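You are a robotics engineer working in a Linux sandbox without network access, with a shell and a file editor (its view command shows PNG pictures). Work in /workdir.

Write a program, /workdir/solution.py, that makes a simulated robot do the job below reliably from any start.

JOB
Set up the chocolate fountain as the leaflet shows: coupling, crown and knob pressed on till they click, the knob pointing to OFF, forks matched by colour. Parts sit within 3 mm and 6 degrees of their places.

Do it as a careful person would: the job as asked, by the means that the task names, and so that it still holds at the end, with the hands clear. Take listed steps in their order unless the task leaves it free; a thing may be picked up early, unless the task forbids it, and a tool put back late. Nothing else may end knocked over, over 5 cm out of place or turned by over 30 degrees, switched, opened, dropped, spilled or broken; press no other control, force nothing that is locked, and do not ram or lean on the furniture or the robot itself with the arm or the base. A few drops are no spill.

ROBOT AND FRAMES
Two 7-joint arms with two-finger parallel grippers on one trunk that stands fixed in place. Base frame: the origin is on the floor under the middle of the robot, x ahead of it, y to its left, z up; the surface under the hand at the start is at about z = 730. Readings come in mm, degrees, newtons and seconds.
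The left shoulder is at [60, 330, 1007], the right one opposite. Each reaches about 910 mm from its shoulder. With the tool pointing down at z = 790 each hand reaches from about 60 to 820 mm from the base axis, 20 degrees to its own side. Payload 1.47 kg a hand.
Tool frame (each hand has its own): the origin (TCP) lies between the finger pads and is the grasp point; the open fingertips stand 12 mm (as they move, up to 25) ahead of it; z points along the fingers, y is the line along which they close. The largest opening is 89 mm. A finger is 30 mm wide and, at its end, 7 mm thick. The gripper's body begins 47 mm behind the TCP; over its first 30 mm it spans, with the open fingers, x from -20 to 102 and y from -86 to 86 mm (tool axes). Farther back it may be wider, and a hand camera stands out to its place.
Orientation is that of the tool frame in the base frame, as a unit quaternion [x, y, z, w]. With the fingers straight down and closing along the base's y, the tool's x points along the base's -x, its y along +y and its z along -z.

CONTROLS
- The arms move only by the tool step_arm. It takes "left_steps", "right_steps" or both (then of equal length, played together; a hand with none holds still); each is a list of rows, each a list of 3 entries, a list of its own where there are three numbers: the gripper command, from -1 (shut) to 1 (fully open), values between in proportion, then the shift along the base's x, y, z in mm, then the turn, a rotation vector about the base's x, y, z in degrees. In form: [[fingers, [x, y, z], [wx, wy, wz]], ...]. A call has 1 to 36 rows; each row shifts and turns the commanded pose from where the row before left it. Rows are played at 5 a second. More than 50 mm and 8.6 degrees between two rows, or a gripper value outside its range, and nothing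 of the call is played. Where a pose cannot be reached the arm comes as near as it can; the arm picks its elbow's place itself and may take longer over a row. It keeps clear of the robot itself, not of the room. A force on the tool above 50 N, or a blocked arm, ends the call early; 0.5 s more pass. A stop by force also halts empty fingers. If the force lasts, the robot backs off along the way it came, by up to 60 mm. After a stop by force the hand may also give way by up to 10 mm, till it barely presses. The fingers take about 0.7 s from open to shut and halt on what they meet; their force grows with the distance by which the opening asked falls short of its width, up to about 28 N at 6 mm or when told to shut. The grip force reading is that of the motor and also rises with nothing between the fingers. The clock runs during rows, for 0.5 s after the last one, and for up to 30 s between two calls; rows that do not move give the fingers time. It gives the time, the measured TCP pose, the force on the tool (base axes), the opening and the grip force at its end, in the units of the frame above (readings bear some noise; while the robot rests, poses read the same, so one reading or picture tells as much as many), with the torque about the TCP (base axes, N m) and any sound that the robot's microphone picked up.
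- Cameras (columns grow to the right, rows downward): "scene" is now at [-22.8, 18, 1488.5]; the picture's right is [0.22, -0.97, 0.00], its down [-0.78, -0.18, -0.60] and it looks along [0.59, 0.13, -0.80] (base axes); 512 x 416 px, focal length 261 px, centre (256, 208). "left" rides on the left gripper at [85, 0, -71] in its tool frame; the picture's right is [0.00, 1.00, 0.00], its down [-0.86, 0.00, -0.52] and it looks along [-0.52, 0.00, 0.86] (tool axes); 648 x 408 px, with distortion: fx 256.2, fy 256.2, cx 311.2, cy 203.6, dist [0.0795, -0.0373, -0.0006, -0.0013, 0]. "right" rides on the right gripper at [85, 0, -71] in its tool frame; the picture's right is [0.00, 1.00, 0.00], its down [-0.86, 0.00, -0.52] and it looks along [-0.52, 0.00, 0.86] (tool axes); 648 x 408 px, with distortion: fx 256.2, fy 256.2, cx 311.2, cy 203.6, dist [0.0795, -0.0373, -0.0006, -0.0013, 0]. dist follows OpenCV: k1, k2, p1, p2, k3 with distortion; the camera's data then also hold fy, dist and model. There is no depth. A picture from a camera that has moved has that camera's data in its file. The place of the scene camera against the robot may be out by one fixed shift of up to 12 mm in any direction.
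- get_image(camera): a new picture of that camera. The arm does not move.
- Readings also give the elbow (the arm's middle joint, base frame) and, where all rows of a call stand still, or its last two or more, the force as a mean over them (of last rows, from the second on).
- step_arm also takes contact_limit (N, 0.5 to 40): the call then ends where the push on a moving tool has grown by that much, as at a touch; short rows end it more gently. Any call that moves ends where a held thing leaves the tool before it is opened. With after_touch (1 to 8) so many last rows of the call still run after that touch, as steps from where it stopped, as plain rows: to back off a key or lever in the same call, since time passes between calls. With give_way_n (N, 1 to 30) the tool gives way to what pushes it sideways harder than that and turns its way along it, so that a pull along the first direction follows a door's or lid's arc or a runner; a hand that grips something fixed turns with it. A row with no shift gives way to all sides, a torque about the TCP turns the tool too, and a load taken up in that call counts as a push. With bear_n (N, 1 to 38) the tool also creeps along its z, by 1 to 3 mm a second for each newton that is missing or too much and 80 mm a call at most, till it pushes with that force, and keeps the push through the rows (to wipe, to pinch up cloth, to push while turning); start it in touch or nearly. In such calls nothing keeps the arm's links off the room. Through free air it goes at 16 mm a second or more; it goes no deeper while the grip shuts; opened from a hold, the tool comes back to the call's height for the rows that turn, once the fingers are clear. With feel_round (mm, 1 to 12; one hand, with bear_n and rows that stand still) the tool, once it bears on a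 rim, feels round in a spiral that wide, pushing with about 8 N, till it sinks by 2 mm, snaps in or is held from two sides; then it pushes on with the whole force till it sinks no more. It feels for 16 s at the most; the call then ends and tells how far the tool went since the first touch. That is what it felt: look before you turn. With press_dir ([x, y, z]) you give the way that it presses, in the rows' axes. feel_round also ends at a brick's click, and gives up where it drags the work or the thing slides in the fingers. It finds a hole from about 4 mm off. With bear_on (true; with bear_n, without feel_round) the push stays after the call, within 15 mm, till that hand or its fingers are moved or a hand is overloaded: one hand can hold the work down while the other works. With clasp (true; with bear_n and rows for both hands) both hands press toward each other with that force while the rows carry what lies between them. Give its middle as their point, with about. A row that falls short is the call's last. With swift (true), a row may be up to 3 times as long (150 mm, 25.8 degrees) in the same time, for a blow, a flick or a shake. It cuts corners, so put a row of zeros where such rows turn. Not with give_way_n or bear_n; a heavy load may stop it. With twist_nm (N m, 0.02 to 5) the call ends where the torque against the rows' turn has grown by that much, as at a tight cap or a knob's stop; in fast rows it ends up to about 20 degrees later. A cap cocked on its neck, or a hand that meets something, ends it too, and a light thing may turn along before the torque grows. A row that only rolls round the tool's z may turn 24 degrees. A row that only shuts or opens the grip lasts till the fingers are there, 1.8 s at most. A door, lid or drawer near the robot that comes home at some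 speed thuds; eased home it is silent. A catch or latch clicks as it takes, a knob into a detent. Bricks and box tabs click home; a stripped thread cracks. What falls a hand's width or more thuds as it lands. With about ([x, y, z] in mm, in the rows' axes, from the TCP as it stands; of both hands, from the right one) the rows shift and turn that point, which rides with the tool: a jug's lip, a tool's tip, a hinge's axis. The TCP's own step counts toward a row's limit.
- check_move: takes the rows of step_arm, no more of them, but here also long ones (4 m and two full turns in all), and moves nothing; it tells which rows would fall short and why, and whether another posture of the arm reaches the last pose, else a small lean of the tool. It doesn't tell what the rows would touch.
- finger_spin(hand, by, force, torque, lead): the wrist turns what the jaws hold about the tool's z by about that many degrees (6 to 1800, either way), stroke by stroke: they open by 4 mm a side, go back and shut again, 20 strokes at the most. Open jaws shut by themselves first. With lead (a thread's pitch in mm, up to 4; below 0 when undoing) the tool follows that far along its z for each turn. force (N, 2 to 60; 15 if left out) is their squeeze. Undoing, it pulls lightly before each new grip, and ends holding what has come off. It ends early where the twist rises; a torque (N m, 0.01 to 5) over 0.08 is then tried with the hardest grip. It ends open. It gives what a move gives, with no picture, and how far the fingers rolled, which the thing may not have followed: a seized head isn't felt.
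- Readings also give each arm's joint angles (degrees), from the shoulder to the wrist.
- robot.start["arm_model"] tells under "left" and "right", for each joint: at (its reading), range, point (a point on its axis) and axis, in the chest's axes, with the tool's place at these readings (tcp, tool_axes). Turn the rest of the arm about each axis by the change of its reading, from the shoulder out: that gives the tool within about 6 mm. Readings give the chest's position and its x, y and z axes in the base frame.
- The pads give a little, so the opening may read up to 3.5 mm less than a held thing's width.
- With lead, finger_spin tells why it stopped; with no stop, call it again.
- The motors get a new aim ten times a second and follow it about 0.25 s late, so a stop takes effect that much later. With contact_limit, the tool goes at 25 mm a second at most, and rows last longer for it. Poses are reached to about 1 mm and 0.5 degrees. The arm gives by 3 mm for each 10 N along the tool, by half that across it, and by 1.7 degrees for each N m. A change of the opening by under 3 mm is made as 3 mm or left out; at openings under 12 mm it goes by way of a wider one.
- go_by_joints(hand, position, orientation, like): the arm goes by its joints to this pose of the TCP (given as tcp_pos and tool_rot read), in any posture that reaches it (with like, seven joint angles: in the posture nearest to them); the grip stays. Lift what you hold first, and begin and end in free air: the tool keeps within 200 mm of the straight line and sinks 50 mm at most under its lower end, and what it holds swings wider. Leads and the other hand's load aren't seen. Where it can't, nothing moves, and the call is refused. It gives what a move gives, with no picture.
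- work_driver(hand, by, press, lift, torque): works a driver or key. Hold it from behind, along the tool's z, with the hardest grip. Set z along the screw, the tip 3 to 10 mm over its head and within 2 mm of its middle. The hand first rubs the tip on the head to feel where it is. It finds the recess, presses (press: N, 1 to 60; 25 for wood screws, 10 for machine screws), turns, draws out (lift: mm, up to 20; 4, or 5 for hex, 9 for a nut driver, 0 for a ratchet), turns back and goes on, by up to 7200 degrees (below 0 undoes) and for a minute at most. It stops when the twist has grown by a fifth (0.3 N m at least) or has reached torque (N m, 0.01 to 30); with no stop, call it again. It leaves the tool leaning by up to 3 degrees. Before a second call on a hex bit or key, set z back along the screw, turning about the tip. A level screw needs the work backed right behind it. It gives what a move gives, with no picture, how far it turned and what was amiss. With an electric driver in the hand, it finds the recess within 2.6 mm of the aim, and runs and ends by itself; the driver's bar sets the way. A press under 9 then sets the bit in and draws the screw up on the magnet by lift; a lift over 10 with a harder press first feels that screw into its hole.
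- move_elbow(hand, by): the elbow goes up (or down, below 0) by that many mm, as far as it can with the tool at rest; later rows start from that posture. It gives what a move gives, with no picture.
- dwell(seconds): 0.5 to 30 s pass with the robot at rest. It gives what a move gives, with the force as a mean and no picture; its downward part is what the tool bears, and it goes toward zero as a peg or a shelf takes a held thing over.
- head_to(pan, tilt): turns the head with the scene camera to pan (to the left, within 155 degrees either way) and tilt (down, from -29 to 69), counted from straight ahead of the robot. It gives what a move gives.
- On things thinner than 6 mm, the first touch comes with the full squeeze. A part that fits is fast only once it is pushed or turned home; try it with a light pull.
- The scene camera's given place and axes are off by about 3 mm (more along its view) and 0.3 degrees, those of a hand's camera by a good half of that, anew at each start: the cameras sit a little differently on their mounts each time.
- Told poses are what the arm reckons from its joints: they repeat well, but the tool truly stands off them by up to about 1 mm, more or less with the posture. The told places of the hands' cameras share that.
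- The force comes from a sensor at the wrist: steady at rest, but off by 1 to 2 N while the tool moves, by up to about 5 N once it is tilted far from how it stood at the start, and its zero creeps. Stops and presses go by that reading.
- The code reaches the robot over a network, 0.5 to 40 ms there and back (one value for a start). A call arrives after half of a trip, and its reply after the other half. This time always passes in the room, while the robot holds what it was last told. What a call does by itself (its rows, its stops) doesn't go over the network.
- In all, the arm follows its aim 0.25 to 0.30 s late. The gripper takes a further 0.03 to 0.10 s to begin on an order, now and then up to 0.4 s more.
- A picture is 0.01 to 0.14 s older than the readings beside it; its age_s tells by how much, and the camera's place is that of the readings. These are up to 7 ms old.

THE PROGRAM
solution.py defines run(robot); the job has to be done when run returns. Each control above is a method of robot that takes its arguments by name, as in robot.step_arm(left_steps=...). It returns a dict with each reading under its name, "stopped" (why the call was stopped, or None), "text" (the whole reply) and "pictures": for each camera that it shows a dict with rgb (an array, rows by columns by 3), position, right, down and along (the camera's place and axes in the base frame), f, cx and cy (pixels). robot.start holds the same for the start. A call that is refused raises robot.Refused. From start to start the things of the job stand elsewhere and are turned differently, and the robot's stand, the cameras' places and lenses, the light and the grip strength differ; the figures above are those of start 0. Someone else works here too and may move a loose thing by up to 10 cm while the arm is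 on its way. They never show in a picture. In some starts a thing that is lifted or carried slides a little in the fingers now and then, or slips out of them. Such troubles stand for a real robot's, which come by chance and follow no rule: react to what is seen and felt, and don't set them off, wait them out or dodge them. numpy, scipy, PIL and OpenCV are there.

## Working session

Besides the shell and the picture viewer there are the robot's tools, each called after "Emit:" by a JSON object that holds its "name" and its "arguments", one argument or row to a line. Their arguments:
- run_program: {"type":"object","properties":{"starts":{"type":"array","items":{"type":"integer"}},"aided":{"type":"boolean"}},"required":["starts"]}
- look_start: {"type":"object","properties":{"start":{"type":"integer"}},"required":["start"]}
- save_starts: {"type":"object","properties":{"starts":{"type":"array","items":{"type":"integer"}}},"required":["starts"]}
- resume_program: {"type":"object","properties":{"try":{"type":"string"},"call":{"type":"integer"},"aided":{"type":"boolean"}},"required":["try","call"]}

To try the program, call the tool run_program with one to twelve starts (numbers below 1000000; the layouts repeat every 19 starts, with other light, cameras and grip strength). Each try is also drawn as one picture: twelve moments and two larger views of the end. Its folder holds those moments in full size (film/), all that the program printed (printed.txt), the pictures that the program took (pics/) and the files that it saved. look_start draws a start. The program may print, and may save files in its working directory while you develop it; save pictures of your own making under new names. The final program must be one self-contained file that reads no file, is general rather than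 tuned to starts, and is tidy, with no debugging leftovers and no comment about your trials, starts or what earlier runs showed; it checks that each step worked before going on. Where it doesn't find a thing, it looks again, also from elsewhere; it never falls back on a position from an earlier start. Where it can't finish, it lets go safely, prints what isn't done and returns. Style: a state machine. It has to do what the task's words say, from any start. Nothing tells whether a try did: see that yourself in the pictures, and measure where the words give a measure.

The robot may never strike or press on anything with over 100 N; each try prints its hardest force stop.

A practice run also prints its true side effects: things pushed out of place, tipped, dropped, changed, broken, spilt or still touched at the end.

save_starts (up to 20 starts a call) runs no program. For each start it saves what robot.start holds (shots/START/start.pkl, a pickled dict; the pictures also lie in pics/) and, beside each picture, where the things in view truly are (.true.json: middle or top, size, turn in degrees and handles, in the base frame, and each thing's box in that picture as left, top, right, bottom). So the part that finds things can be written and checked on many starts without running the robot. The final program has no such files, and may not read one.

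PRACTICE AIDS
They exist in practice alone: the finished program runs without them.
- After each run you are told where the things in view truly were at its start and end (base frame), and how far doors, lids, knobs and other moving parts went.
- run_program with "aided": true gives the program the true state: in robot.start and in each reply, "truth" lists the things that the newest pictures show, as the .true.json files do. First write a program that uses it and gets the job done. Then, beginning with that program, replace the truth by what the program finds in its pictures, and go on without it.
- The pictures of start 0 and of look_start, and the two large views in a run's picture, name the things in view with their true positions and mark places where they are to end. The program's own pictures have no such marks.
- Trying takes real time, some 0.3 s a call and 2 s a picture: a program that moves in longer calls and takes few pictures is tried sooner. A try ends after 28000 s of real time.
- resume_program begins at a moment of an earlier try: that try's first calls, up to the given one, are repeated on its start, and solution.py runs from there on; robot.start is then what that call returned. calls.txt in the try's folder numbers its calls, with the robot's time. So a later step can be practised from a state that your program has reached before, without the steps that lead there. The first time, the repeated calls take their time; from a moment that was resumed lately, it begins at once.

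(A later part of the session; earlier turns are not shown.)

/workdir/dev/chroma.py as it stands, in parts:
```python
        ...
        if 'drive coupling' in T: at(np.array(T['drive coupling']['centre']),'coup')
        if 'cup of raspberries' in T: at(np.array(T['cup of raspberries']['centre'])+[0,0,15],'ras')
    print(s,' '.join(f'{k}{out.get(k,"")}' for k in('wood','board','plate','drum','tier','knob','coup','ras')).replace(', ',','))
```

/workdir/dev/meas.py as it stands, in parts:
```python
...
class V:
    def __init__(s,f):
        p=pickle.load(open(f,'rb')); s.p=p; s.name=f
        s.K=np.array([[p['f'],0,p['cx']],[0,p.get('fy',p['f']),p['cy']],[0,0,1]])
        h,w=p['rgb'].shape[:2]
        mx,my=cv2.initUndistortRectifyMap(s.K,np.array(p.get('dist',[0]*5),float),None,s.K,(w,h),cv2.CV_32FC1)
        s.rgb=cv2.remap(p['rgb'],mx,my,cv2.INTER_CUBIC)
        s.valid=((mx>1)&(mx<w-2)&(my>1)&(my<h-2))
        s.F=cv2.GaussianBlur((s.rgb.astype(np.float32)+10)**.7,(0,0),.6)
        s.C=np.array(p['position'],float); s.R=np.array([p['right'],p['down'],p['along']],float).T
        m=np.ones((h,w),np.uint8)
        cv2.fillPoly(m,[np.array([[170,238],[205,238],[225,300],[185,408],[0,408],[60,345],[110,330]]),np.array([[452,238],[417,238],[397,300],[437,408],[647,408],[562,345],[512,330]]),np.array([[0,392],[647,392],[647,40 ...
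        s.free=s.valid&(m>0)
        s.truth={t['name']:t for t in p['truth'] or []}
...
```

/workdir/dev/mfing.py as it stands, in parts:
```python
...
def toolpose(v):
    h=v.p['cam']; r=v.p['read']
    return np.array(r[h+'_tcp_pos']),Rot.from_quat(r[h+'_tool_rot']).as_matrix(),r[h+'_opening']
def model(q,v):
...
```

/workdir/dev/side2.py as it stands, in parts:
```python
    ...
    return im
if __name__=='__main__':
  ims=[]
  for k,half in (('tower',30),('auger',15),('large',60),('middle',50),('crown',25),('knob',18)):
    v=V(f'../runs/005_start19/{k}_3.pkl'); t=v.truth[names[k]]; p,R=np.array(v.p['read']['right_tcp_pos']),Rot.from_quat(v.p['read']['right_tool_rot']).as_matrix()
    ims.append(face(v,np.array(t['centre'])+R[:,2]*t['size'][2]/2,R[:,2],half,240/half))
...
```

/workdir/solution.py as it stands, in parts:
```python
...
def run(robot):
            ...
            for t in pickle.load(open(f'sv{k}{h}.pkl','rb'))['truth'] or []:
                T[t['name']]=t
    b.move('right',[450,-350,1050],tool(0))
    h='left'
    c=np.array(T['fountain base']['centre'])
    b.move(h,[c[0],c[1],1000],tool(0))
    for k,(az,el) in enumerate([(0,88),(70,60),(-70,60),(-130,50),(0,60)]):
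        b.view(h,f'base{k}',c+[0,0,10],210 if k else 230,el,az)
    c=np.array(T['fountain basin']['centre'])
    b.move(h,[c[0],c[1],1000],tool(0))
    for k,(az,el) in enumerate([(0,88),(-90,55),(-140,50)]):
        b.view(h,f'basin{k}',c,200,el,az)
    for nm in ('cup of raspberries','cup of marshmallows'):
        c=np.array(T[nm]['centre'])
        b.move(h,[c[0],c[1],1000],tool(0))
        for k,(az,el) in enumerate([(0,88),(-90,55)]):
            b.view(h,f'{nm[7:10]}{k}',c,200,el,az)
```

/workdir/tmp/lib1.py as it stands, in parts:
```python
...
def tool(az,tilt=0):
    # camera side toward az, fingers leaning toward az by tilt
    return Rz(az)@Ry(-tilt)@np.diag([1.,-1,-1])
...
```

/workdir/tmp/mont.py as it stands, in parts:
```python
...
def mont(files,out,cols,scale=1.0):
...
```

```bash
mkdir -p /workdir/src && cd /workdir/src && cat > a_shapes.py <<'EOF'
"""Sets up the chocolate fountain as its leaflet shows.

The hand cameras find each part by fitting its known shape to the edges in the pictures.
A state machine takes the parts in the leaflet's order through the states
FIND, PICK, CARRY, SEAT, PRESS and CHECK, and goes back to FIND when a step has failed.
Lengths are in mm, angles in degrees, forces in N.
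"""
from dataclasses import dataclass, field
from functools import cached_property

import cv2
import numpy as np
from scipy.spatial.transform import Rotation

UP = np.array([0.0, 0.0, 1.0])
TABLE = 730.0
BOARD_HEIGHT = 10.0


# ---------------------------------------------------------------- poses

def unit(v):
    v = np.asarray(v, float)
    return v / (np.linalg.norm(v, axis=-1, keepdims=True) + 1e-12)


def turn(axis, degrees):
    return Rotation.from_rotvec(unit(axis) * degrees, degrees=True).as_matrix()


def yaw(degrees):
    return turn(UP, degrees)


def pitch(degrees):
    return turn([0, 1, 0], degrees)


def angle_between(a, b):
    return np.degrees(np.arccos(np.clip(unit(a) @ unit(b), -1, 1)))


def turn_onto(a, b):
    """The shortest turn that takes direction a to direction b."""
    axis = np.cross(unit(a), unit(b))
    return turn(axis if np.linalg.norm(axis) > 1e-9 else [0, 1, 0], angle_between(a, b))


def heading(v):
    return np.degrees(np.arctan2(v[1], v[0]))


def wrap(degrees):
    return (degrees + 180) % 360 - 180


class Pose:
    """A place p and axes R. Calling it takes points from its own frame to the outer one."""

    def __init__(self, p=(0, 0, 0), R=None):
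        self.p = np.array(p, float)
        self.R = np.eye(3) if R is None else R

    def __call__(self, points):
        return np.asarray(points, float) @ self.R.T + self.p

    def __matmul__(self, other):
        return Pose(self(other.p), self.R @ other.R)

    def local(self, points):
        return (np.asarray(points, float) - self.p) @ self.R

    def inverse(self):
        return Pose(-self.p @ self.R, self.R.T)

    def shifted(self, by):
        return Pose(self.p + by, self.R)

    def turned(self, R, about):
        return Pose(about + R @ (self.p - about), R @ self.R)

    @property
    def axis(self):
        return self.R[:, 2]

    @property
    def tilt(self):
        return angle_between(self.axis, UP)


# ---------------------------------------------------------------- shapes

class Shape:
    """What fitting and planning ask of a solid, all in the solid's own frame."""

    middle = np.zeros(3)
    reach = 0.0

    def distance(self, points):
        """Signed distance from each point to the surface."""
        raise NotImplementedError

    def edges(self, eye):
        """Points, tangents and weights of the edges that face the eye."""
        raise NotImplementedError

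    def hides(self, points, eye):
        """For each point, whether the solid stands between it and the eye."""
        ray = unit(eye - points)
        nearest = ((self.middle - points) * ray).sum(1)
        miss = np.linalg.norm(points + nearest[:, None] * ray - self.middle, axis=1)
        near = np.flatnonzero((miss < self.reach) & (nearest > -self.reach))
        hidden = np.zeros(len(points), bool)
        travelled = np.maximum(nearest[near] - self.reach, 1.2)
        for _ in range(30):
            if not len(near):
                break
            gap = self.distance(points[near] + travelled[:, None] * ray[near])
            hidden[near[gap < -0.3]] = True
            travelled = travelled + np.maximum(gap, 1.2)
            going = (gap >= -0.3) & (travelled < nearest[near] + self.reach)
            near, travelled = near[going], travelled[going]
        return hidden


class Lathe(Shape):
    """A solid of revolution about z, given by its (radius, height) section, anticlockwise."""

    CELL, MARGIN = 0.25, 12.0

    def __init__(self, *section):
        self.section = np.array(section, float)
        self.radius, self.height = self.section.max(0)
        self.middle = UP * self.height / 2
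        self.reach = np.hypot(self.radius, self.height / 2)
        self.sides = np.roll(self.section, -1, 0) - self.section
        self.normals = unit(self.sides[:, ::-1] * [1, -1])

    @cached_property
    def distances(self):
        width = int((self.radius + self.MARGIN) / self.CELL)
        solid = np.zeros((int((self.height + 2 * self.MARGIN) / self.CELL), 2 * width), np.uint8)
        for side in (1, -1):
            corners = (self.section * [side, 1] + [0, self.MARGIN]) / self.CELL + [width, 0]
            cv2.fillPoly(solid, [np.round(corners).astype(np.int32)], 1)
        outside, inside = (cv2.distanceTransform(m, cv2.DIST_L2, 5) for m in (1 - solid, solid))
        return (outside - np.maximum(inside - 1, 0))[:, width:] * self.CELL

    def distance(self, points):
        rows, columns = self.distances.shape
        r = np.hypot(points[..., 0], points[..., 1]) / self.CELL
        z = (points[..., 2] + self.MARGIN) / self.CELL
        i, j = np.clip(z, 0, rows - 1), np.minimum(r, columns - 1)
        beyond = np.hypot(z - i, r - j) * self.CELL
        return self.distances[(i + 0.5).astype(int), (j + 0.5).astype(int)] + beyond

    @cached_property
    def rims(self):
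        """Points on the circular edges, their tangents and the normals of the faces at either side."""
        rows = []
        for k, (r, z) in enumerate(self.section):
            if r > 0:
                count = int(np.clip(2.2 * r, 12, 64))
                a = (np.arange(count) + k / 3) * 2 * np.pi / count
                out = np.c_[np.cos(a), np.sin(a), 0 * a]
                faces = [n[0] * out + n[1] * UP for n in self.normals[[k - 1, k]]]
                rows.append([r * out + z * UP, np.cross(UP, out), *faces])
        return [np.vstack(column) for column in zip(*rows)]

    def edges(self, eye):
        points, tangents, before, after = self.rims
        front = [(face * (eye - points)).sum(1) > 0 for face in (before, after)]
        crease = np.clip(1.5 * (1 - (before * after).sum(1)), 0, 1) / 2
        weights = np.where(front[0] != front[1], 1.0, front[0] * crease)
        parts = [(points, tangents, weights)]
        bearing, away = np.arctan2(eye[1], eye[0]), np.hypot(eye[0], eye[1]) + 1e-9
        for (r, z), side, (outward, upward) in zip(self.section, self.sides, self.normals):
            cosine = (r - upward * (eye[2] - z) / max(outward, 1e-9)) / away
            if outward > 0.1 and abs(cosine) < 1:
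                for a in bearing + np.arccos(cosine) * np.array([1, -1]):
                    out = np.array([np.cos(a), np.sin(a), 0])
                    start, run = r * out + z * UP, side[0] * out + side[1] * UP
                    across = np.linalg.norm(np.cross(run, unit(eye - start)))
                    parts.append(line(start, start + run, int(across / 2.5)))
        return joined(parts)

    @cached_property
    def skin(self):
        """Evenly spread surface points and their normals."""
        area = np.cumsum(np.linalg.norm(self.sides, axis=1) * (self.section + self.sides / 2)[:, 0])
        share = np.interp((np.arange(160) + 0.5) / 160, np.r_[0, area / area[-1]], np.arange(len(area) + 1))
        k = share.astype(int)
        r, z = (self.section[k] + (share - k)[:, None] * self.sides[k]).T
        a = 2.39996 * np.arange(len(k))
        out = np.c_[np.cos(a), np.sin(a), 0 * a]
        return r[:, None] * out + z[:, None] * UP, self.normals[k, :1] * out + self.normals[k, 1:] * UP

    def depth(self, R):
        """How far the solid reaches below its origin when turned by R."""
        return np.max(self.section[:, 0] * np.hypot(R[2, 0], R[2, 1]) - self.section[:, 1] * R[2, 2])


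class Block(Shape):
    """A box between two corners; only its top shows edges, short of the rounded corners."""

    def __init__(self, low, high):
        self.low, self.high = np.array(low, float), np.array(high, float)
        self.middle, self.half = (self.low + self.high) / 2, (self.high - self.low) / 2
        self.reach = np.linalg.norm(self.half)

    def distance(self, points):
        over = np.abs(points - self.middle) - self.half
        return np.linalg.norm(np.maximum(over, 0), axis=-1) + np.minimum(over.max(-1), 0)

    def edges(self, eye):
        parts = []
        for k in (0, 1):
            along = np.eye(3)[1 - k] * max(self.half[1 - k] - 15, 5)
            for out in np.eye(3)[k] * [[1], [-1]]:
                top = self.middle + (out + UP) * self.half
                level = top - 2 * UP * self.half if out @ (eye - top) > 0 else top
                parts.append(line(level - along, level + along, int(self.half[1 - k] / 4)))
        return joined(parts)


class Group(Shape):
    """Several solids, each at its own place."""

    def __init__(self, *members):
        self.members = [(shape, np.array(place, float)) for shape, place in members]
        self.middle = self.members[0][0].middle + self.members[0][1]
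        self.reach = max(np.linalg.norm(s.middle + p - self.middle) + s.reach for s, p in self.members)

    def distance(self, points):
        return np.min([shape.distance(points - place) for shape, place in self.members], axis=0)

    def edges(self, eye):
        found = [(shape.edges(eye - place), place) for shape, place in self.members]
        return joined([(points + place, *rest) for (points, *rest), place in found])

    def hides(self, points, eye):
        return np.any([shape.hides(points - place, eye - place) for shape, place in self.members], axis=0)


def line(start, end, count):
    start, end = np.array(start, float), np.array(end, float)
    points = start + (np.arange(count)[:, None] + 0.5) / max(count, 1) * (end - start)
    return points, np.tile(unit(end - start), (count, 1)), np.ones(count)


def joined(parts):
    points, tangents, weights = (np.concatenate(column) for column in zip(*parts))
    return points[weights > 0.1], tangents[weights > 0.1], weights[weights > 0.1]


EOF
cat > b_vision.py <<'EOF'
# ---------------------------------------------------------------- pictures

def fingertip(opening):
    """How far the fingertips stand ahead of the TCP; the fingers swing on 55 mm links."""
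    return np.sqrt(55 ** 2 - (opening / 2 - 9) ** 2) - 30


def corners(x, y, z):
    return np.array(np.meshgrid(x, y, z), float).reshape(3, -1).T


@dataclass
class Calibration:
    """A hand camera's offset from its told place (camera axes) and how warm it shows wood."""
    shift: np.ndarray = field(default_factory=lambda: np.zeros(3))
    warmth: float = 0.6


class Picture:
    """A hand camera's picture, freed of lens distortion."""

    BINS = 8

    def __init__(self, data, tool, opening, calibration):
        self.tool, self.opening, self.calibration = tool, opening, calibration
        self.focal = np.array([data["f"], data.get("fy", data["f"])])
        self.centre = np.array([data["cx"], data["cy"]])
        axes = np.array([data["right"], data["down"], data["along"]], float).T
        self.camera = Pose(data["position"] + axes @ calibration.shift, axes)
        self.eye = self.camera.p
        lens = np.array([[self.focal[0], 0, self.centre[0]], [0, self.focal[1], self.centre[1]], [0, 0, 1]])
        self.size = np.array(data["rgb"].shape[1::-1])
        u, v = cv2.initUndistortRectifyMap(lens, np.array(data.get("dist", [0] * 5), float), None, lens,
                                           tuple(self.size), cv2.CV_32FC1)
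        self.valid = (u > 2) & (v > 2) & (u < self.size[0] - 3) & (v < self.size[1] - 16)
        sharp = cv2.remap(data["rgb"], u, v, cv2.INTER_CUBIC, borderMode=cv2.BORDER_REPLICATE)
        self.rgb = cv2.GaussianBlur(sharp.astype(np.float32), (0, 0), 0.6)

    def project(self, points):
        q = self.camera.local(points)
        return q[..., :2] / np.maximum(q[..., 2:], 1) * self.focal + self.centre

    def ray(self, pixels):
        flat = (np.asarray(pixels, float) - self.centre) / self.focal
        return unit(np.concatenate([flat, np.ones_like(flat[..., :1])], -1) @ self.camera.R.T)

    def on_level(self, pixels, height):
        ray = self.ray(pixels)
        return self.eye + ray * (height - self.eye[2]) / np.minimum(ray[..., 2:], -1e-3)

    def at(self, layer, pixels):
        u, v = (np.clip(pixels[..., k] + 0.5, 0, self.size[k] - 1).astype(int) for k in (0, 1))
        return layer[v, u]

    @cached_property
    def fingers(self):
        """The pixels that the camera's own fingers cover."""
        mask = np.zeros(self.valid.shape, np.uint8)
        gap, tip = self.opening / 2, fingertip(self.opening)
        knuckle = corners([-19, 19], [gap + 2, gap + 24], [tip - 55, tip - 36])
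        solids = [corners([-16, 16], [gap - 0.3, gap + 8.5], [tip - 42, tip + 0.5]),
                  corners([-10, 10], [gap, gap + 15], [tip - 45, tip - 5]),
                  np.vstack([knuckle, corners([-19, 19], [8, gap + 46], [-56, -55])])]
        for solid in solids:
            for side in (1, -1):
                hull = cv2.convexHull(self.project(self.tool(solid * [1, side, 1])).astype(np.int32))
                cv2.fillConvexPoly(mask, hull, 1)
        return cv2.dilate(mask, np.ones((3, 3))) > 0

    def shows(self, points, others=()):
        """For each point, whether it is in the picture and behind neither a finger nor another thing."""
        pixels = self.project(points)
        between = np.abs(self.tool.local(points)[..., 1]) < self.opening / 2 - 0.5
        near = self.tool.local(points)[..., 2] < fingertip(self.opening)
        seen = self.at(self.valid, pixels) & (~self.at(self.fingers, pixels) | between & near)
        for shape, pose in others:
            seen[seen] = ~shape.hides(pose.local(points[seen]), pose.local(self.eye))
        return seen

    @cached_property
    def chroma(self):
        """Warmth (red against blue) and greenness (green against the other two) of each pixel."""
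        r, g, b = np.log(cv2.GaussianBlur(self.rgb, (0, 0), 0.7) + 4).transpose(2, 0, 1)
        return r - b, g - (r + b) / 2

    @cached_property
    def colours(self):
        """For each colour, how well each pixel matches it, from 0 to 1."""
        warm, green = self.chroma
        warm = warm - (self.calibration.warmth - 0.55)
        wood = ramp(warm, 0.22, 0.40) * ramp(green, -0.25, -0.12) * ramp(green, 0.36, 0.24)
        light = self.rgb.mean(2) + 4
        light = light / np.percentile(light[wood > 0.5], 70) if (wood > 0.5).sum() > 500 else light / 110
        plain = (1 - wood) * ramp(np.abs(green), 0.3, 0.15) * ramp(warm, -0.5, -0.3)
        red = ramp(green, -0.2, -0.35) * ramp(warm, 0.2, 0.4)
        return dict(wood=wood, light=light, steel=plain, white=plain * ramp(light, 0.5, 0.9),
                    black=np.maximum(plain * ramp(light, 0.8, 0.45), ramp(light, 0.3, 0.15)),
                    red=red, blue=ramp(warm, -0.55, -0.8), any=1 - wood,
                    yellow=ramp(green, 0.25, 0.4) * ramp(warm, 0.6, 0.9),
                    green=ramp(green, 0.25, 0.4) * ramp(warm, 0.4, 0.1))

    @cached_property
    def edge_layers(self):
        """For each of BINS directions, how clear an edge across it lies within a pixel or so."""
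        level = cv2.GaussianBlur(self.rgb.mean(2), (0, 0), 1.5) + 20
        du, dv = (cv2.Sobel(self.rgb, -1, *order, scale=1 / 8) / level[..., None] for order in ((1, 0), (0, 1)))
        a, b = (du * du - dv * dv).mean(2), 2 * (du * dv).mean(2)
        energy = np.hypot(a, b) + 1e-9
        layers = []
        for angle in np.arange(self.BINS) * 2 * np.pi / self.BINS:
            aligned = np.maximum((a * np.cos(angle) + b * np.sin(angle)) / energy, 0) ** 2
            layer = (aligned * clarity(np.sqrt(energy))).astype(np.float32)
            layers.append(cv2.dilate(layer, cv2.getStructuringElement(cv2.MORPH_CROSS, (3, 3))))
        return np.dstack(layers)

    def nearest_edges(self, pixels, normals, span):
        """Offset along each normal to the likeliest edge within span pixels, and its clarity."""
        steps = np.arange(-span - 1, span + 1.1, 0.5)
        along = normals[:, ::-1] * [1, -1]
        grid = (pixels[:, None, None] + steps[:, None] * normals[:, None, None]
                + np.array([-1, 0, 1])[:, None, None] * along[:, None, None]).astype(np.float32)
        flat = grid.reshape(-1, len(steps), 2)
        strip = cv2.remap(self.rgb, flat[..., 0], flat[..., 1], cv2.INTER_LINEAR, borderMode=cv2.BORDER_REPLICATE)
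        strip = strip.reshape(len(pixels), 3, len(steps), 3).mean(1)
        slope = np.sqrt(((strip[:, 2:] - strip[:, :-2]) ** 2).mean(2))
        before, here, after = slope[:, :-2], slope[:, 1:-1], slope[:, 2:]
        clear = clarity(here / (strip[:, 2:-2].mean(2) + 20)) * ((here > before) & (here >= after))
        offsets = steps[2:-2] + 0.25 * (before - after) / np.minimum(before - 2 * here + after, -1e-6)
        best = (clear * np.sqrt(here) * np.exp(-(steps[2:-2] / span) ** 2)).argmax(1)
        rows = np.arange(len(pixels))
        return np.clip(offsets[rows, best], -span, span), clear[rows, best]

    def outline(self, shape, pose, others=()):
        """The visible edge points of a posed shape, their pixels, picture normals and weights."""
        eye = pose.local(self.eye)
        points, tangents, weights = shape.edges(eye)
        seen = self.shows(pose(points), others)
        seen[seen] = ~shape.hides(points[seen], eye)
        points, tangents = pose(points[seen]), tangents[seen] @ pose.R.T
        pixels = self.project(points)
        normals = unit(self.project(points + 0.1 * tangents) - pixels)[:, ::-1] * [1, -1]
        return points, pixels, normals, weights[seen]


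def ramp(x, zero, one):
    return np.clip((x - zero) / (one - zero), 0, 1)


def clarity(contrast):
    return contrast ** 2 / (contrast ** 2 + 0.045 ** 2)


def calibrate(pictures):
    """Finds where a camera truly sits from the outline of its open fingers, and its colour cast."""
    gap = pictures[0].opening / 2
    rims = [([11, gap, 11.1], [-11, gap, 11.1], 10), ([-14.9, gap, 7], [-14.9, gap, -20], 14),
            ([16, gap + 3.5, 10], [16, gap + 6.5, 10], 4), ([16, gap + 6.9, 10], [16, gap + 6.9, -2], 8)]
    points, tangents, _ = joined([line(np.multiply(a, [1, side, 1]), np.multiply(b, [1, side, 1]), count)
                                  for a, b, count in rims for side in (1, -1)])
    first = pictures[0]
    pixels = first.project(first.tool(points))
    normals = unit(first.project(first.tool(points + tangents)) - pixels)[:, ::-1] * [1, -1]
    inside = first.project(first.tool(np.outer(np.sign(points[:, 1]), [0, gap + 2, 0]) + [3, 0, 0]))
    normals *= np.sign(((pixels - inside) * normals).sum(1))[:, None]
    light = np.mean([picture.rgb.mean(2) for picture in pictures], axis=0) ** 0.7
    slopes = [cv2.Sobel(light, -1, *order, scale=1 / 8) for order in ((1, 0), (0, 1))]
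    shift = np.zeros(3)
    for spread, blur in (([6, 6, 11], 1.5), ([1, 1, 2], 0.5), ([0.2, 0.2, 0.4], 0.5)):
        shifts = shift + corners(*(np.linspace(-s, s, 17) for s in spread))
        seen = first.project(first.tool(points) - (shifts @ first.camera.R.T)[:, None]).astype(np.float32)
        rise = sum(cv2.remap(cv2.GaussianBlur(slope, (0, 0), blur), seen[..., 0], seen[..., 1], cv2.INTER_CUBIC)
                   * normals[:, k] for k, slope in enumerate(slopes))
        shift = shifts[np.sqrt(np.maximum(rise, 0)).mean(1).argmax()]
    warm, green = np.concatenate([np.array(picture.chroma)[:, picture.valid] for picture in pictures], axis=1)
    return Calibration(shift, np.percentile(warm[(warm > 0.35) & (green > 0) & (green < 0.2)], 30))


# ---------------------------------------------------------------- fitting shapes to pictures

FREE = (20, 20, 20, 25, 25, 0.01)
STANDING = (20, 20, 0.5, 0.1, 0.1, 10)
COARSE, FINE = (6, 5, 4, 3, 2, 1.5, 1.5), (3, 2, 1.5, 1.5)


def fit(shape, pose, pictures, slack, spans=COARSE, others=(), axes=None, expected=None):
    """Moves a shape till its edges lie on those in the pictures.

    slack tells how far it is likely to lie from the expected pose: three shifts and three
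    turns, along the given axes (its own if left out).
    """
    expected = expected or pose
    axes = np.kron(np.eye(2), expected.R if axes is None else axes)
    stiffness = axes @ np.diag(np.r_[slack[:3], np.radians(slack[3:])] ** -2.0) @ axes.T
    for span in spans:
        pivot = pose(shape.middle)
        rows, gaps, trust = [], [], []
        for picture in pictures:
            points, pixels, normals, weights = picture.outline(shape, pose, others)
            if len(points) < 8:
                continue
            offsets, clear = picture.nearest_edges(pixels, normals, span)
            gain = np.stack([((picture.project(points + 0.1 * step) - pixels) * normals).sum(1) * 10
                             for step in np.eye(3)], axis=1)
            rows.append(np.hstack([gain, np.cross(points - pivot, gain)]))
            gaps.append(offsets)
            trust.append(weights * clear * min(1.0, 60 / weights.sum()))
        if not rows:
            break
        rows, gaps, trust = np.vstack(rows), np.concatenate(gaps), np.concatenate(trust)
        back = np.r_[expected(shape.middle) - pivot, Rotation.from_matrix(expected.R @ pose.R.T).as_rotvec()]
        step = np.zeros(6)
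        for scale in (span, span / 2, span / 3):
            weighted = rows.T * trust / (1 + ((gaps - rows @ step) / scale) ** 2)
            step = np.linalg.solve(weighted @ rows + stiffness, weighted @ gaps + stiffness @ back)
        pose = pose.turned(Rotation.from_rotvec(step[3:]).as_matrix(), pivot).shifted(step[:3])
    return pose


def edge_support(shape, pose, pictures, others=()):
    """The share of a shape's visible edges that the pictures show, from 0 to 1."""
    found, total = 0.0, 6.0
    for picture in pictures:
        _, pixels, normals, weights = picture.outline(shape, pose, others)
        if len(pixels):
            offsets, clear = picture.nearest_edges(pixels, normals, 1.5)
            found += weights @ (clear * np.exp(-(offsets / 1.2) ** 2))
            total += weights.sum()
    return found / total


def colour_support(shape, pose, colour, pictures, others=()):
    """The share of a shape's visible surface that has its colour, from 0 to 1."""
    found, total = 0.0, 1.0
    points, normals = shape.skin
    for picture in pictures:
        eye = pose.local(picture.eye)
        facing = (normals * unit(eye - points)).sum(1)
        seen = (facing > 0.2) & picture.shows(pose(points), others) & ~shape.hides(points, eye)
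        found += facing[seen] @ picture.at(picture.colours[colour], picture.project(pose(points[seen])))
        total += facing[seen].sum()
    return found / total


EOF
cd ../dev && cat > core.py <<'EOF'
# loads the source modules into one namespace, plus dev helpers
import os,pickle,sys,glob,json,time
_d=os.path.dirname(os.path.abspath(__file__))
for _f in sorted(glob.glob(_d+'/../src/*.py')): exec(compile(open(_f).read(),_f,'exec'))
sys.path.insert(0,_d+'/../tmp'); from mont import mont
np.set_printoptions(suppress=True,precision=2,linewidth=170)
def load(f,cal=None):
    p=pickle.load(open(f,'rb')); h=p['cam']; r=p['read']
    pic=Picture(p,Pose(r[h+'_tcp_pos'],Rotation.from_quat(r[h+'_tool_rot']).as_matrix()),r[h+'_opening'],cal or Calibration())
    pic.truth=p.get('truth'); pic.name=f; pic.hand=h; pic.read=r
    return pic
def survey_dir(s): return f'{_d}/../runs/00{6 if s<12 else 7}_start{s}'
def overlay(pic,items,box=None,sc=3,others=(),label=None,gamma=.7):
    uvs=[pic.outline(s,p,others)[1] for s,p in items]; uv=np.vstack(uvs) if uvs else np.zeros((0,2))
    if box is None:
        c=pic.project(items[0][1](items[0][0].middle)); r=items[0][0].reach*256/np.linalg.norm(pic.eye-items[0][1].p)*1.25+6
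        box=(c[0]-r,c[1]-r,c[0]+r,c[1]+r); sc=sc*100/r/2
    x0,y0,x1,y1=box
    M=np.array([[sc,0,-x0*sc],[0,sc,-y0*sc]])
    im=cv2.warpAffine(pic.rgb[:,:,::-1],M,(int(round((x1-x0)*sc)),int(round((y1-y0)*sc))),flags=cv2.INTER_CUBIC)
    im=np.ascontiguousarray((255*(np.clip(im,0,255)/255.)**gamma).astype(np.uint8))
    for k,uv in enumerate(uvs):
      for u in uv: cv2.circle(im,(int((u[0]-x0)*sc*8),int((u[1]-y0)*sc*8)),7,[(255,0,255),(0,255,0),(255,255,0)][k%3],-1,cv2.LINE_AA,3)
    if label: cv2.putText(im,label,(3,14),0,.45,(0,255,255),1)
    return im
EOF
cat > tcal.py <<'EOF'
from core import *
C={};A=[]
for s in range(19):
  for h in('left','right'):
    ps=[load(f'{survey_dir(s)}/sv{i}{h}.pkl') for i in range(4)]
    t=time.time();c=calibrate(ps);t=time.time()-t; c2=calibrate(ps[2:3]);c3=calibrate(ps[:2]); C[s,h]=(c.shift,c.warmth); A.append(np.r_[c.shift,c2.shift-c.shift,c3.shift-c.shift,c.warmth])
A=np.array(A);print(A[24::2],A.mean(0),A.std(0),np.abs(A).max(0),t,sep='\n')
pickle.dump(C,open('cals.pkl','wb'))
ims=[]
for o in (89,55,25,0):
    p=load(f'../runs/004_start19/self_{o}.pkl'); im=overlay(p,[],(0,200,648,408),1.5)
    cs,_=cv2.findContours(p.fingers[200:].astype(np.uint8),cv2.RETR_LIST,cv2.CHAIN_APPROX_NONE); cv2.drawContours(im,[(c*1.5).astype(int) for c in cs],-1,(0,255,0),1); ims.append(im)
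mont(ims,'../tmp/a.png',2)
EOF
python3 tcal.py
```

```text
[[  0.02  -0.33   1.93  -1.92  -2.5   -5.62   0.1   -6.2   -3.7    0.55]
 [ -1.15  -0.08   1.38  -0.08  -0.15  -0.2    0.02  -6.38  -3.98   0.49]
 [  1.5    2.95  -0.05   1.88  -5.8    0.35  -3.17  -9.43   1.15   0.66]
 [  0.88   2.45  -0.25  -0.05   3.45  -5.45   0.    -0.12  -0.1    0.72]
 [  0.02  -0.05   4.78  -2.27  -1.25  -5.38  -0.02  -0.05  -0.1    0.58]
 [  0.28   1.68   0.45   0.32  -8.72 -10.5   -2.17  -6.1    1.38   0.64]
 [ -0.95   2.42   2.5   -1.8   -6.67  -7.75  -0.07  -0.05  -0.1    0.71]]
[-0.24  0.26  0.96 -0.   -0.29 -0.57 -0.91 -1.6  -2.17  0.58]
[1.37 1.33 2.08 1.39 2.46 4.1  1.57 2.88 4.08 0.1 ]
[ 4.67  2.95  4.78  3.67  8.72 10.5   4.15  9.43 10.95  0.85]
0.12065553665161133
```

View /workdir/tmp/a.png

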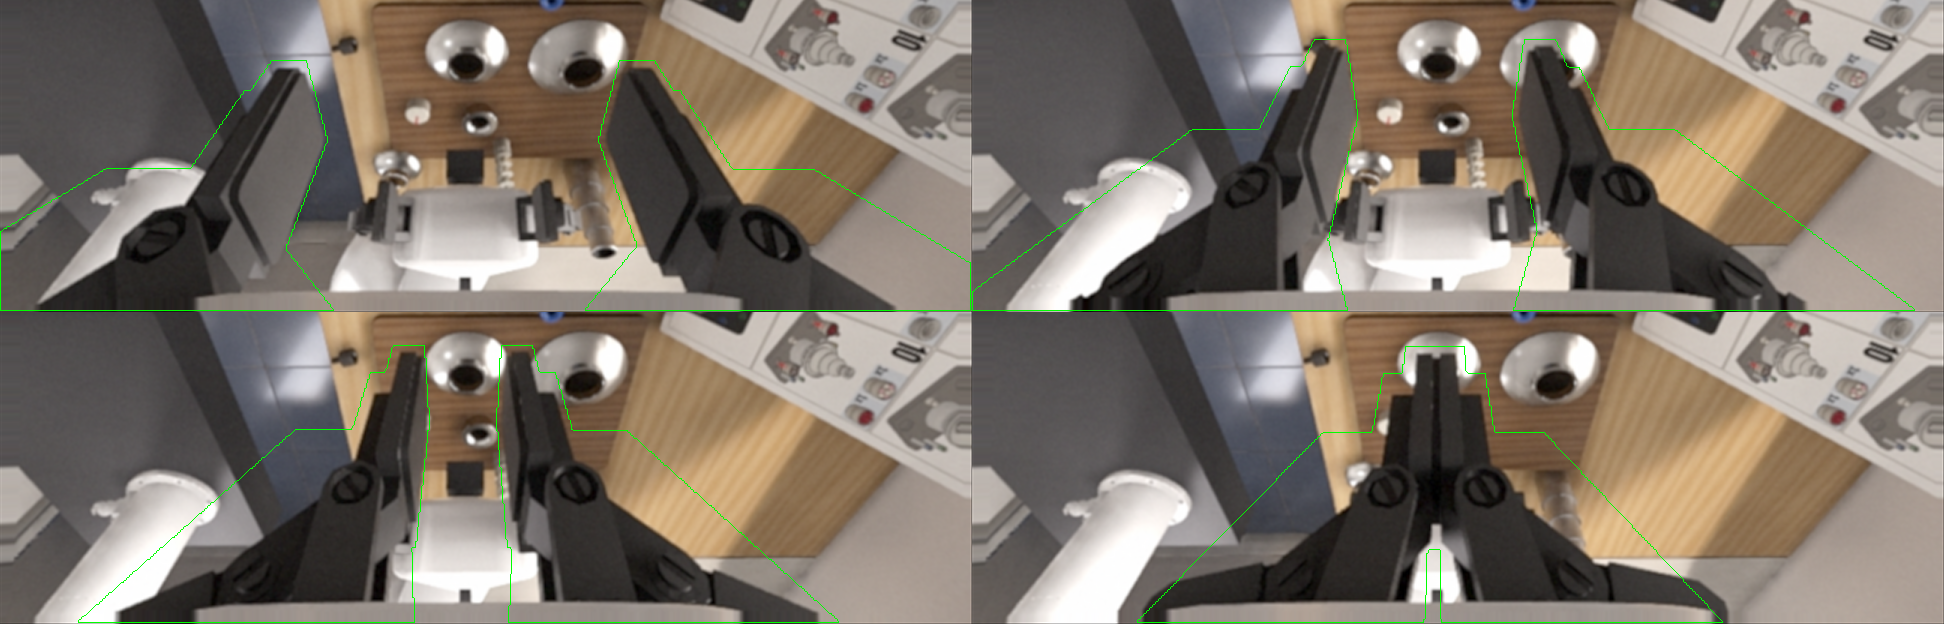

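```bash
cd /workdir/dev && python3 - <<'EOF'
s=open('../src/b_vision.py').read()
s=s.replace("""        knuckle = corners([-19, 19], [gap + 2, gap + 24], [tip - 55, tip - 36])
        solids = [corners([-16, 16], [gap - 0.3, gap + 8.5], [tip - 42, tip + 0.5]),
                  corners([-10, 10], [gap, gap + 15], [tip - 45, tip - 5]),
                  np.vstack([knuckle, corners([-19, 19], [8, gap + 46], [-56, -55])])]
""","""        solids = [corners([-15, 16], [gap, gap + 7.5], [tip - 42, tip - 1]),
                  corners([-10, 9], [gap + 2, gap + 13], [tip - 45, tip - 7]),
                  np.vstack([corners([-16, 18], [gap + 4, gap + 14], [tip - 55, tip - 41]),
                             corners([-16, 16], [0.7 * gap + 5, 0.6 * gap + 48], [tip - 75, tip - 74])])]
""")
s=s.replace("light = np.mean([picture.rgb.mean(2) for picture in pictures], axis=0) ** 0.7","light = np.max([picture.rgb @ np.float32([1, 0, -0.7]) for picture in pictures], axis=0)")
open('../src/b_vision.py','w').write(s)
s=open('tcal.py').read()
s=s.replace("calibrate(ps[2:3]);c3=calibrate(ps[:2])","calibrate(ps[2:3]);c3=calibrate(ps[3:])")
open('tcal.py','w').write(s)
EOF
python3 tcal.py
```

```text
[[ 0.05 -0.38  1.82 -1.45  4.08 -1.38  0.    0.12 -0.4   0.55]
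 [-1.15 -0.08  1.52 -0.05 -0.15 -0.55  0.02  0.28  0.05  0.49]
 [ 1.4   3.08 -0.2  -0.05 -0.28  0.8   0.33 -0.43 -0.35  0.66]
 [ 0.9   2.4  -0.35 -0.12  0.2  -0.3  -0.28 -0.1   0.05  0.72]
 [ 0.05 -0.05  4.78 -0.07 -0.08 -0.1   0.03 -0.42 -0.35  0.58]
 [ 0.28  1.32  0.45  0.32  0.23 -0.65  0.47  0.05 -0.05  0.64]
 [-0.9   2.52  2.55 -0.2   0.5  -0.42 -0.05 -0.4  -0.2   0.71]]
[-0.08  0.35  1.3  -0.03  0.28  0.04 -0.42 -0.11 -1.12  0.58]
[1.01 1.28 1.78 0.63 0.94 1.59 0.93 0.55 2.32 0.1 ]
[1.98 3.08 4.78 2.82 4.08 7.4  3.33 1.83 9.03 0.85]
0.1259145736694336
```

View /workdir/tmp/a.png

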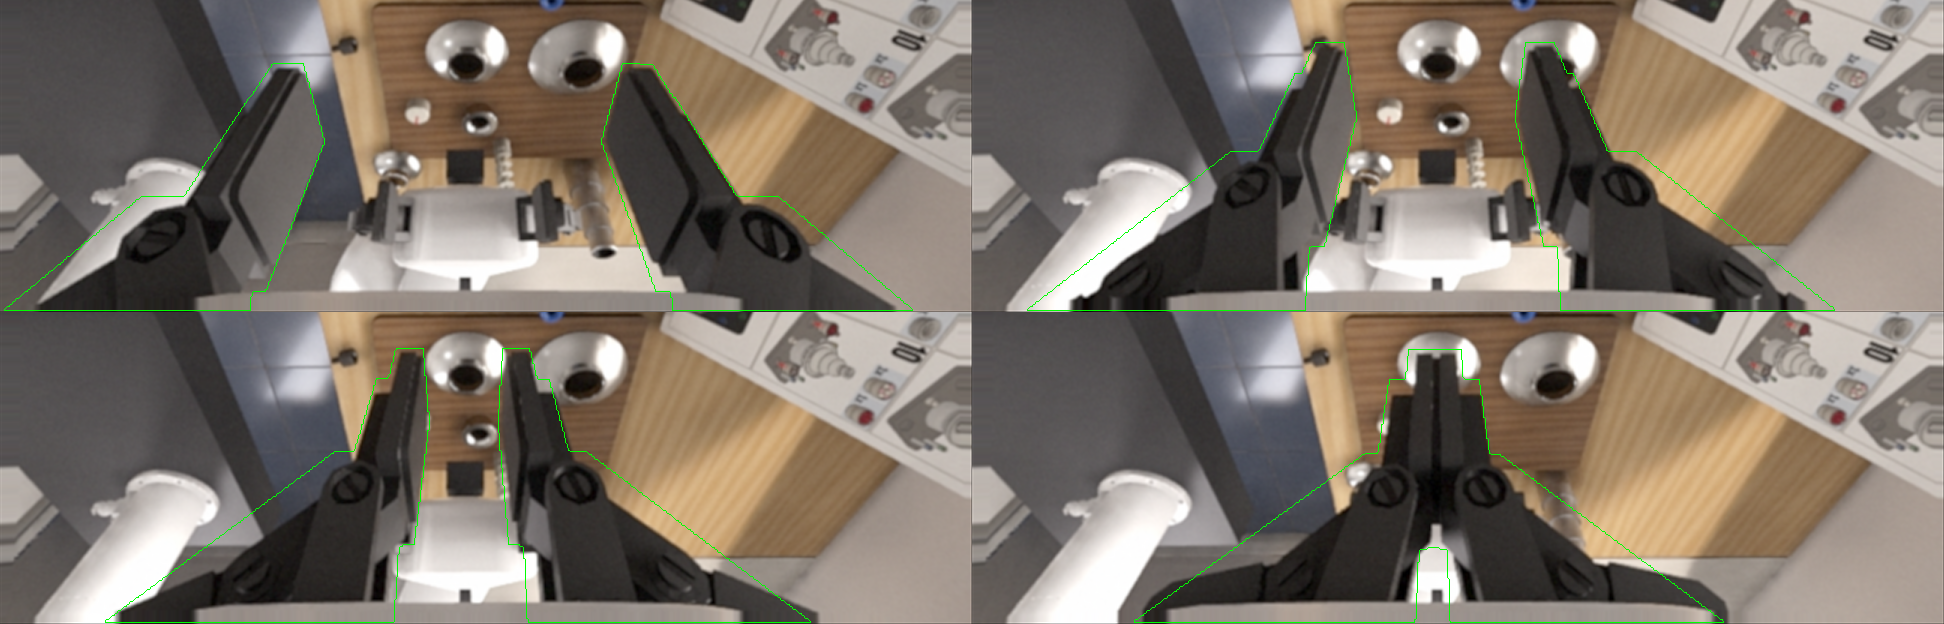

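```bash
cd /workdir/dev && sed -i 's|    gap = pictures\[0\].opening / 2$|    gap = pictures[0].opening / 2 + 0.5|' ../src/b_vision.py && python3 tcal.py | tail -4 && cat > rz.py <<'EOF'
from core import *
CAL=pickle.load(open('cals.pkl','rb'))
def heat(sets,R,H,z0=-4,step=.25):
    # oriented edge strength of every circle (r,z) about the posed axis
    r=np.arange(1,R,step);z=np.arange(z0,H,step);a=np.linspace(0,2*np.pi,72,endpoint=False)
    out=np.c_[np.cos(a),np.sin(a),0*a]; tot=0
    for pic,pose in sets:
        P=pose(r[None,:,None,None]*out+z[:,None,None,None]*UP); uv=pic.project(P)
        n=unit(pic.project(P+.1*np.cross(UP,out)@pose.R.T)-uv)[...,::-1]*[1,-1]
        sh=uv.shape[:-1]; f=lambda X:cv2.remap(pic.rgb,*(X.reshape(sh[0],-1,2).astype(np.float32).transpose(2,0,1)),cv2.INTER_LINEAR).reshape(*sh,3)
        A,B=f(uv+.5*n),f(uv-.5*n); c=np.sqrt(((A-B)**2).mean(-1))/((A+B).mean(-1)/2+20)
        tot=tot+(np.sqrt(c)*pic.at(pic.valid&~pic.fingers,uv)).mean(-1)
    tot=tot[::-1]; tot=(tot-np.percentile(tot,20))/(tot.max()-np.percentile(tot,20))
    sc=int(min(900/len(r),6)); im=cv2.applyColorMap((np.clip(cv2.resize(tot,None,fx=sc,fy=sc),0,1)*255).astype(np.uint8),cv2.COLORMAP_INFERNO)
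    for x in range(0,int(R),5):
        for y in range(0,int(H),5): cv2.circle(im,(int(((x-1)/step+.5)*sc),int(((z[-1]-y)/step+.5)*sc)),1+(x%10==0 and y%10==0),(255,255,0),-1)
    return im
def tr(pic,name): return [t for t in pic.truth if t['name']==name]
if __name__=='__main__':
    basin=Lathe((12,0),(37,0),(37,6),(78,31),(78,39),(75,39),(75,33),(36,8),(36,4),(29,4),(29,18),(26,18),(26,4),(12,4))
    rim=Lathe((0,0),(78,38.9),(78,39),(0,39))
    sets=[]
    for s in range(12,19):
        cal=Calibration(*CAL[s,'left']); ps=[load(f'{survey_dir(s)}/basin{i}.pkl',cal) for i in range(3)]
        t=tr(ps[0],'fountain basin')[0]
        if t['tilt']>0: print(s,t); continue
        p=fit(basin,Pose(t['centre'][:2]+[t['foot_top_z'][0]]),ps,STANDING); print(s,p.p,t['centre'],edge_support(basin,p,ps)); sets+=[(q,p) for q in ps]
    ims=[heat(sets,82,44)]
    cup=Lathe((0,0),(22.5,0),(27.5,43),(25.5,43),(25,35),(0,35)); sets=[]
    for s in range(12,19):
      for k,n in(('ras','cup of raspberries'),('mar','cup of marshmallows')):
        cal=Calibration(*CAL[s,'left']); ps=[load(f'{survey_dir(s)}/{k}{i}.pkl',cal) for i in range(2)]
        t=tr(ps[0],n)[0]
        if t['tilt']>0: continue
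        p=fit(cup,Pose(t['centre'][:2]+[t['foot_top_z'][0]]),ps,STANDING); print(s,p.p,t['centre'],edge_support(cup,p,ps)); sets+=[(q,p) for q in ps]
    ims.append(heat(sets,32,47)); ims+=[np.hstack([overlay(q,[(cup,p)],sc=4)[:400,:400] for q,p in sets[1:4:2]]),np.hstack([overlay(q,[(cup,p)],sc=4)[:400,:400] for q,p in sets[4:6]])]
    mont(ims,'../tmp/a.png',2)
EOF
python3 rz.py
```

```text
[-0.08  0.1   0.01 -0.04  0.28  0.03 -0.26 -0.06 -0.69  0.58]
[1.03 1.28 1.82 0.64 0.96 1.63 0.74 0.38 1.72 0.1 ]
[2.   2.83 3.77 2.95 4.23 7.7  2.3  1.2  5.78 0.85]
0.11400699615478516
12 [576.74 415.44 740.22] [576.0, 415.0, 759.0] 0.4754317089337825
13 [612.54 339.15 739.65] [612.0, 340.0, 759.0] 0.4240388943578604
14 [612.62 500.47 740.74] [612.0, 499.0, 759.0] 0.4898566774248107
15 [511.68 313.3  740.02] [511.0, 314.0, 759.0] 0.58164154651624
16 [461.28 440.84 740.51] [462.0, 440.0, 759.0] 0.4953873931625602
17 [564.34 441.04 740.76] [562.0, 440.0, 759.0] 0.493905706152577
18 [463.64 440.47 741.13] [462.0, 440.0, 759.0] 0.5336631123145422
12 [618.42 627.59 730.01] [618.0, 628.0, 751.0] 0.4208297361653087
12 [445.86 382.32 739.78] [445.0, 383.0, 761.0] 0.43110716399602517
13 [646.61 485.46 739.79] [646.0, 487.0, 761.0] 0.40008966109917515
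13 [415.62 432.84 729.74] [415.0, 434.0, 751.0] 0.38456338675461454
14 [599.16 631.15 739.86] [599.0, 633.0, 761.0] 0.5046564092028457
14 [453.92 445.53 739.73] [453.0, 447.0, 761.0] 0.508652222927911
15 [488.99 519.01 729.79] [489.0, 521.0, 751.0] 0.4472304262466319
16 [364.83 620.51 729.75] [365.0, 622.0, 751.0] 0.4109996064338855
17 [422.42 453.9  739.75] [420.0, 454.0, 761.0] 0.4882804813443958
17 [576.82 582.45 739.59] [575.0, 583.0, 761.0] 0.4566219892604563
18 [301.05 541.75 739.45] [300.0, 543.0, 761.0] 0.516076070286629
18 [307.25 464.12 739.68] [306.0, 465.0, 761.0] 0.473234148007082
```

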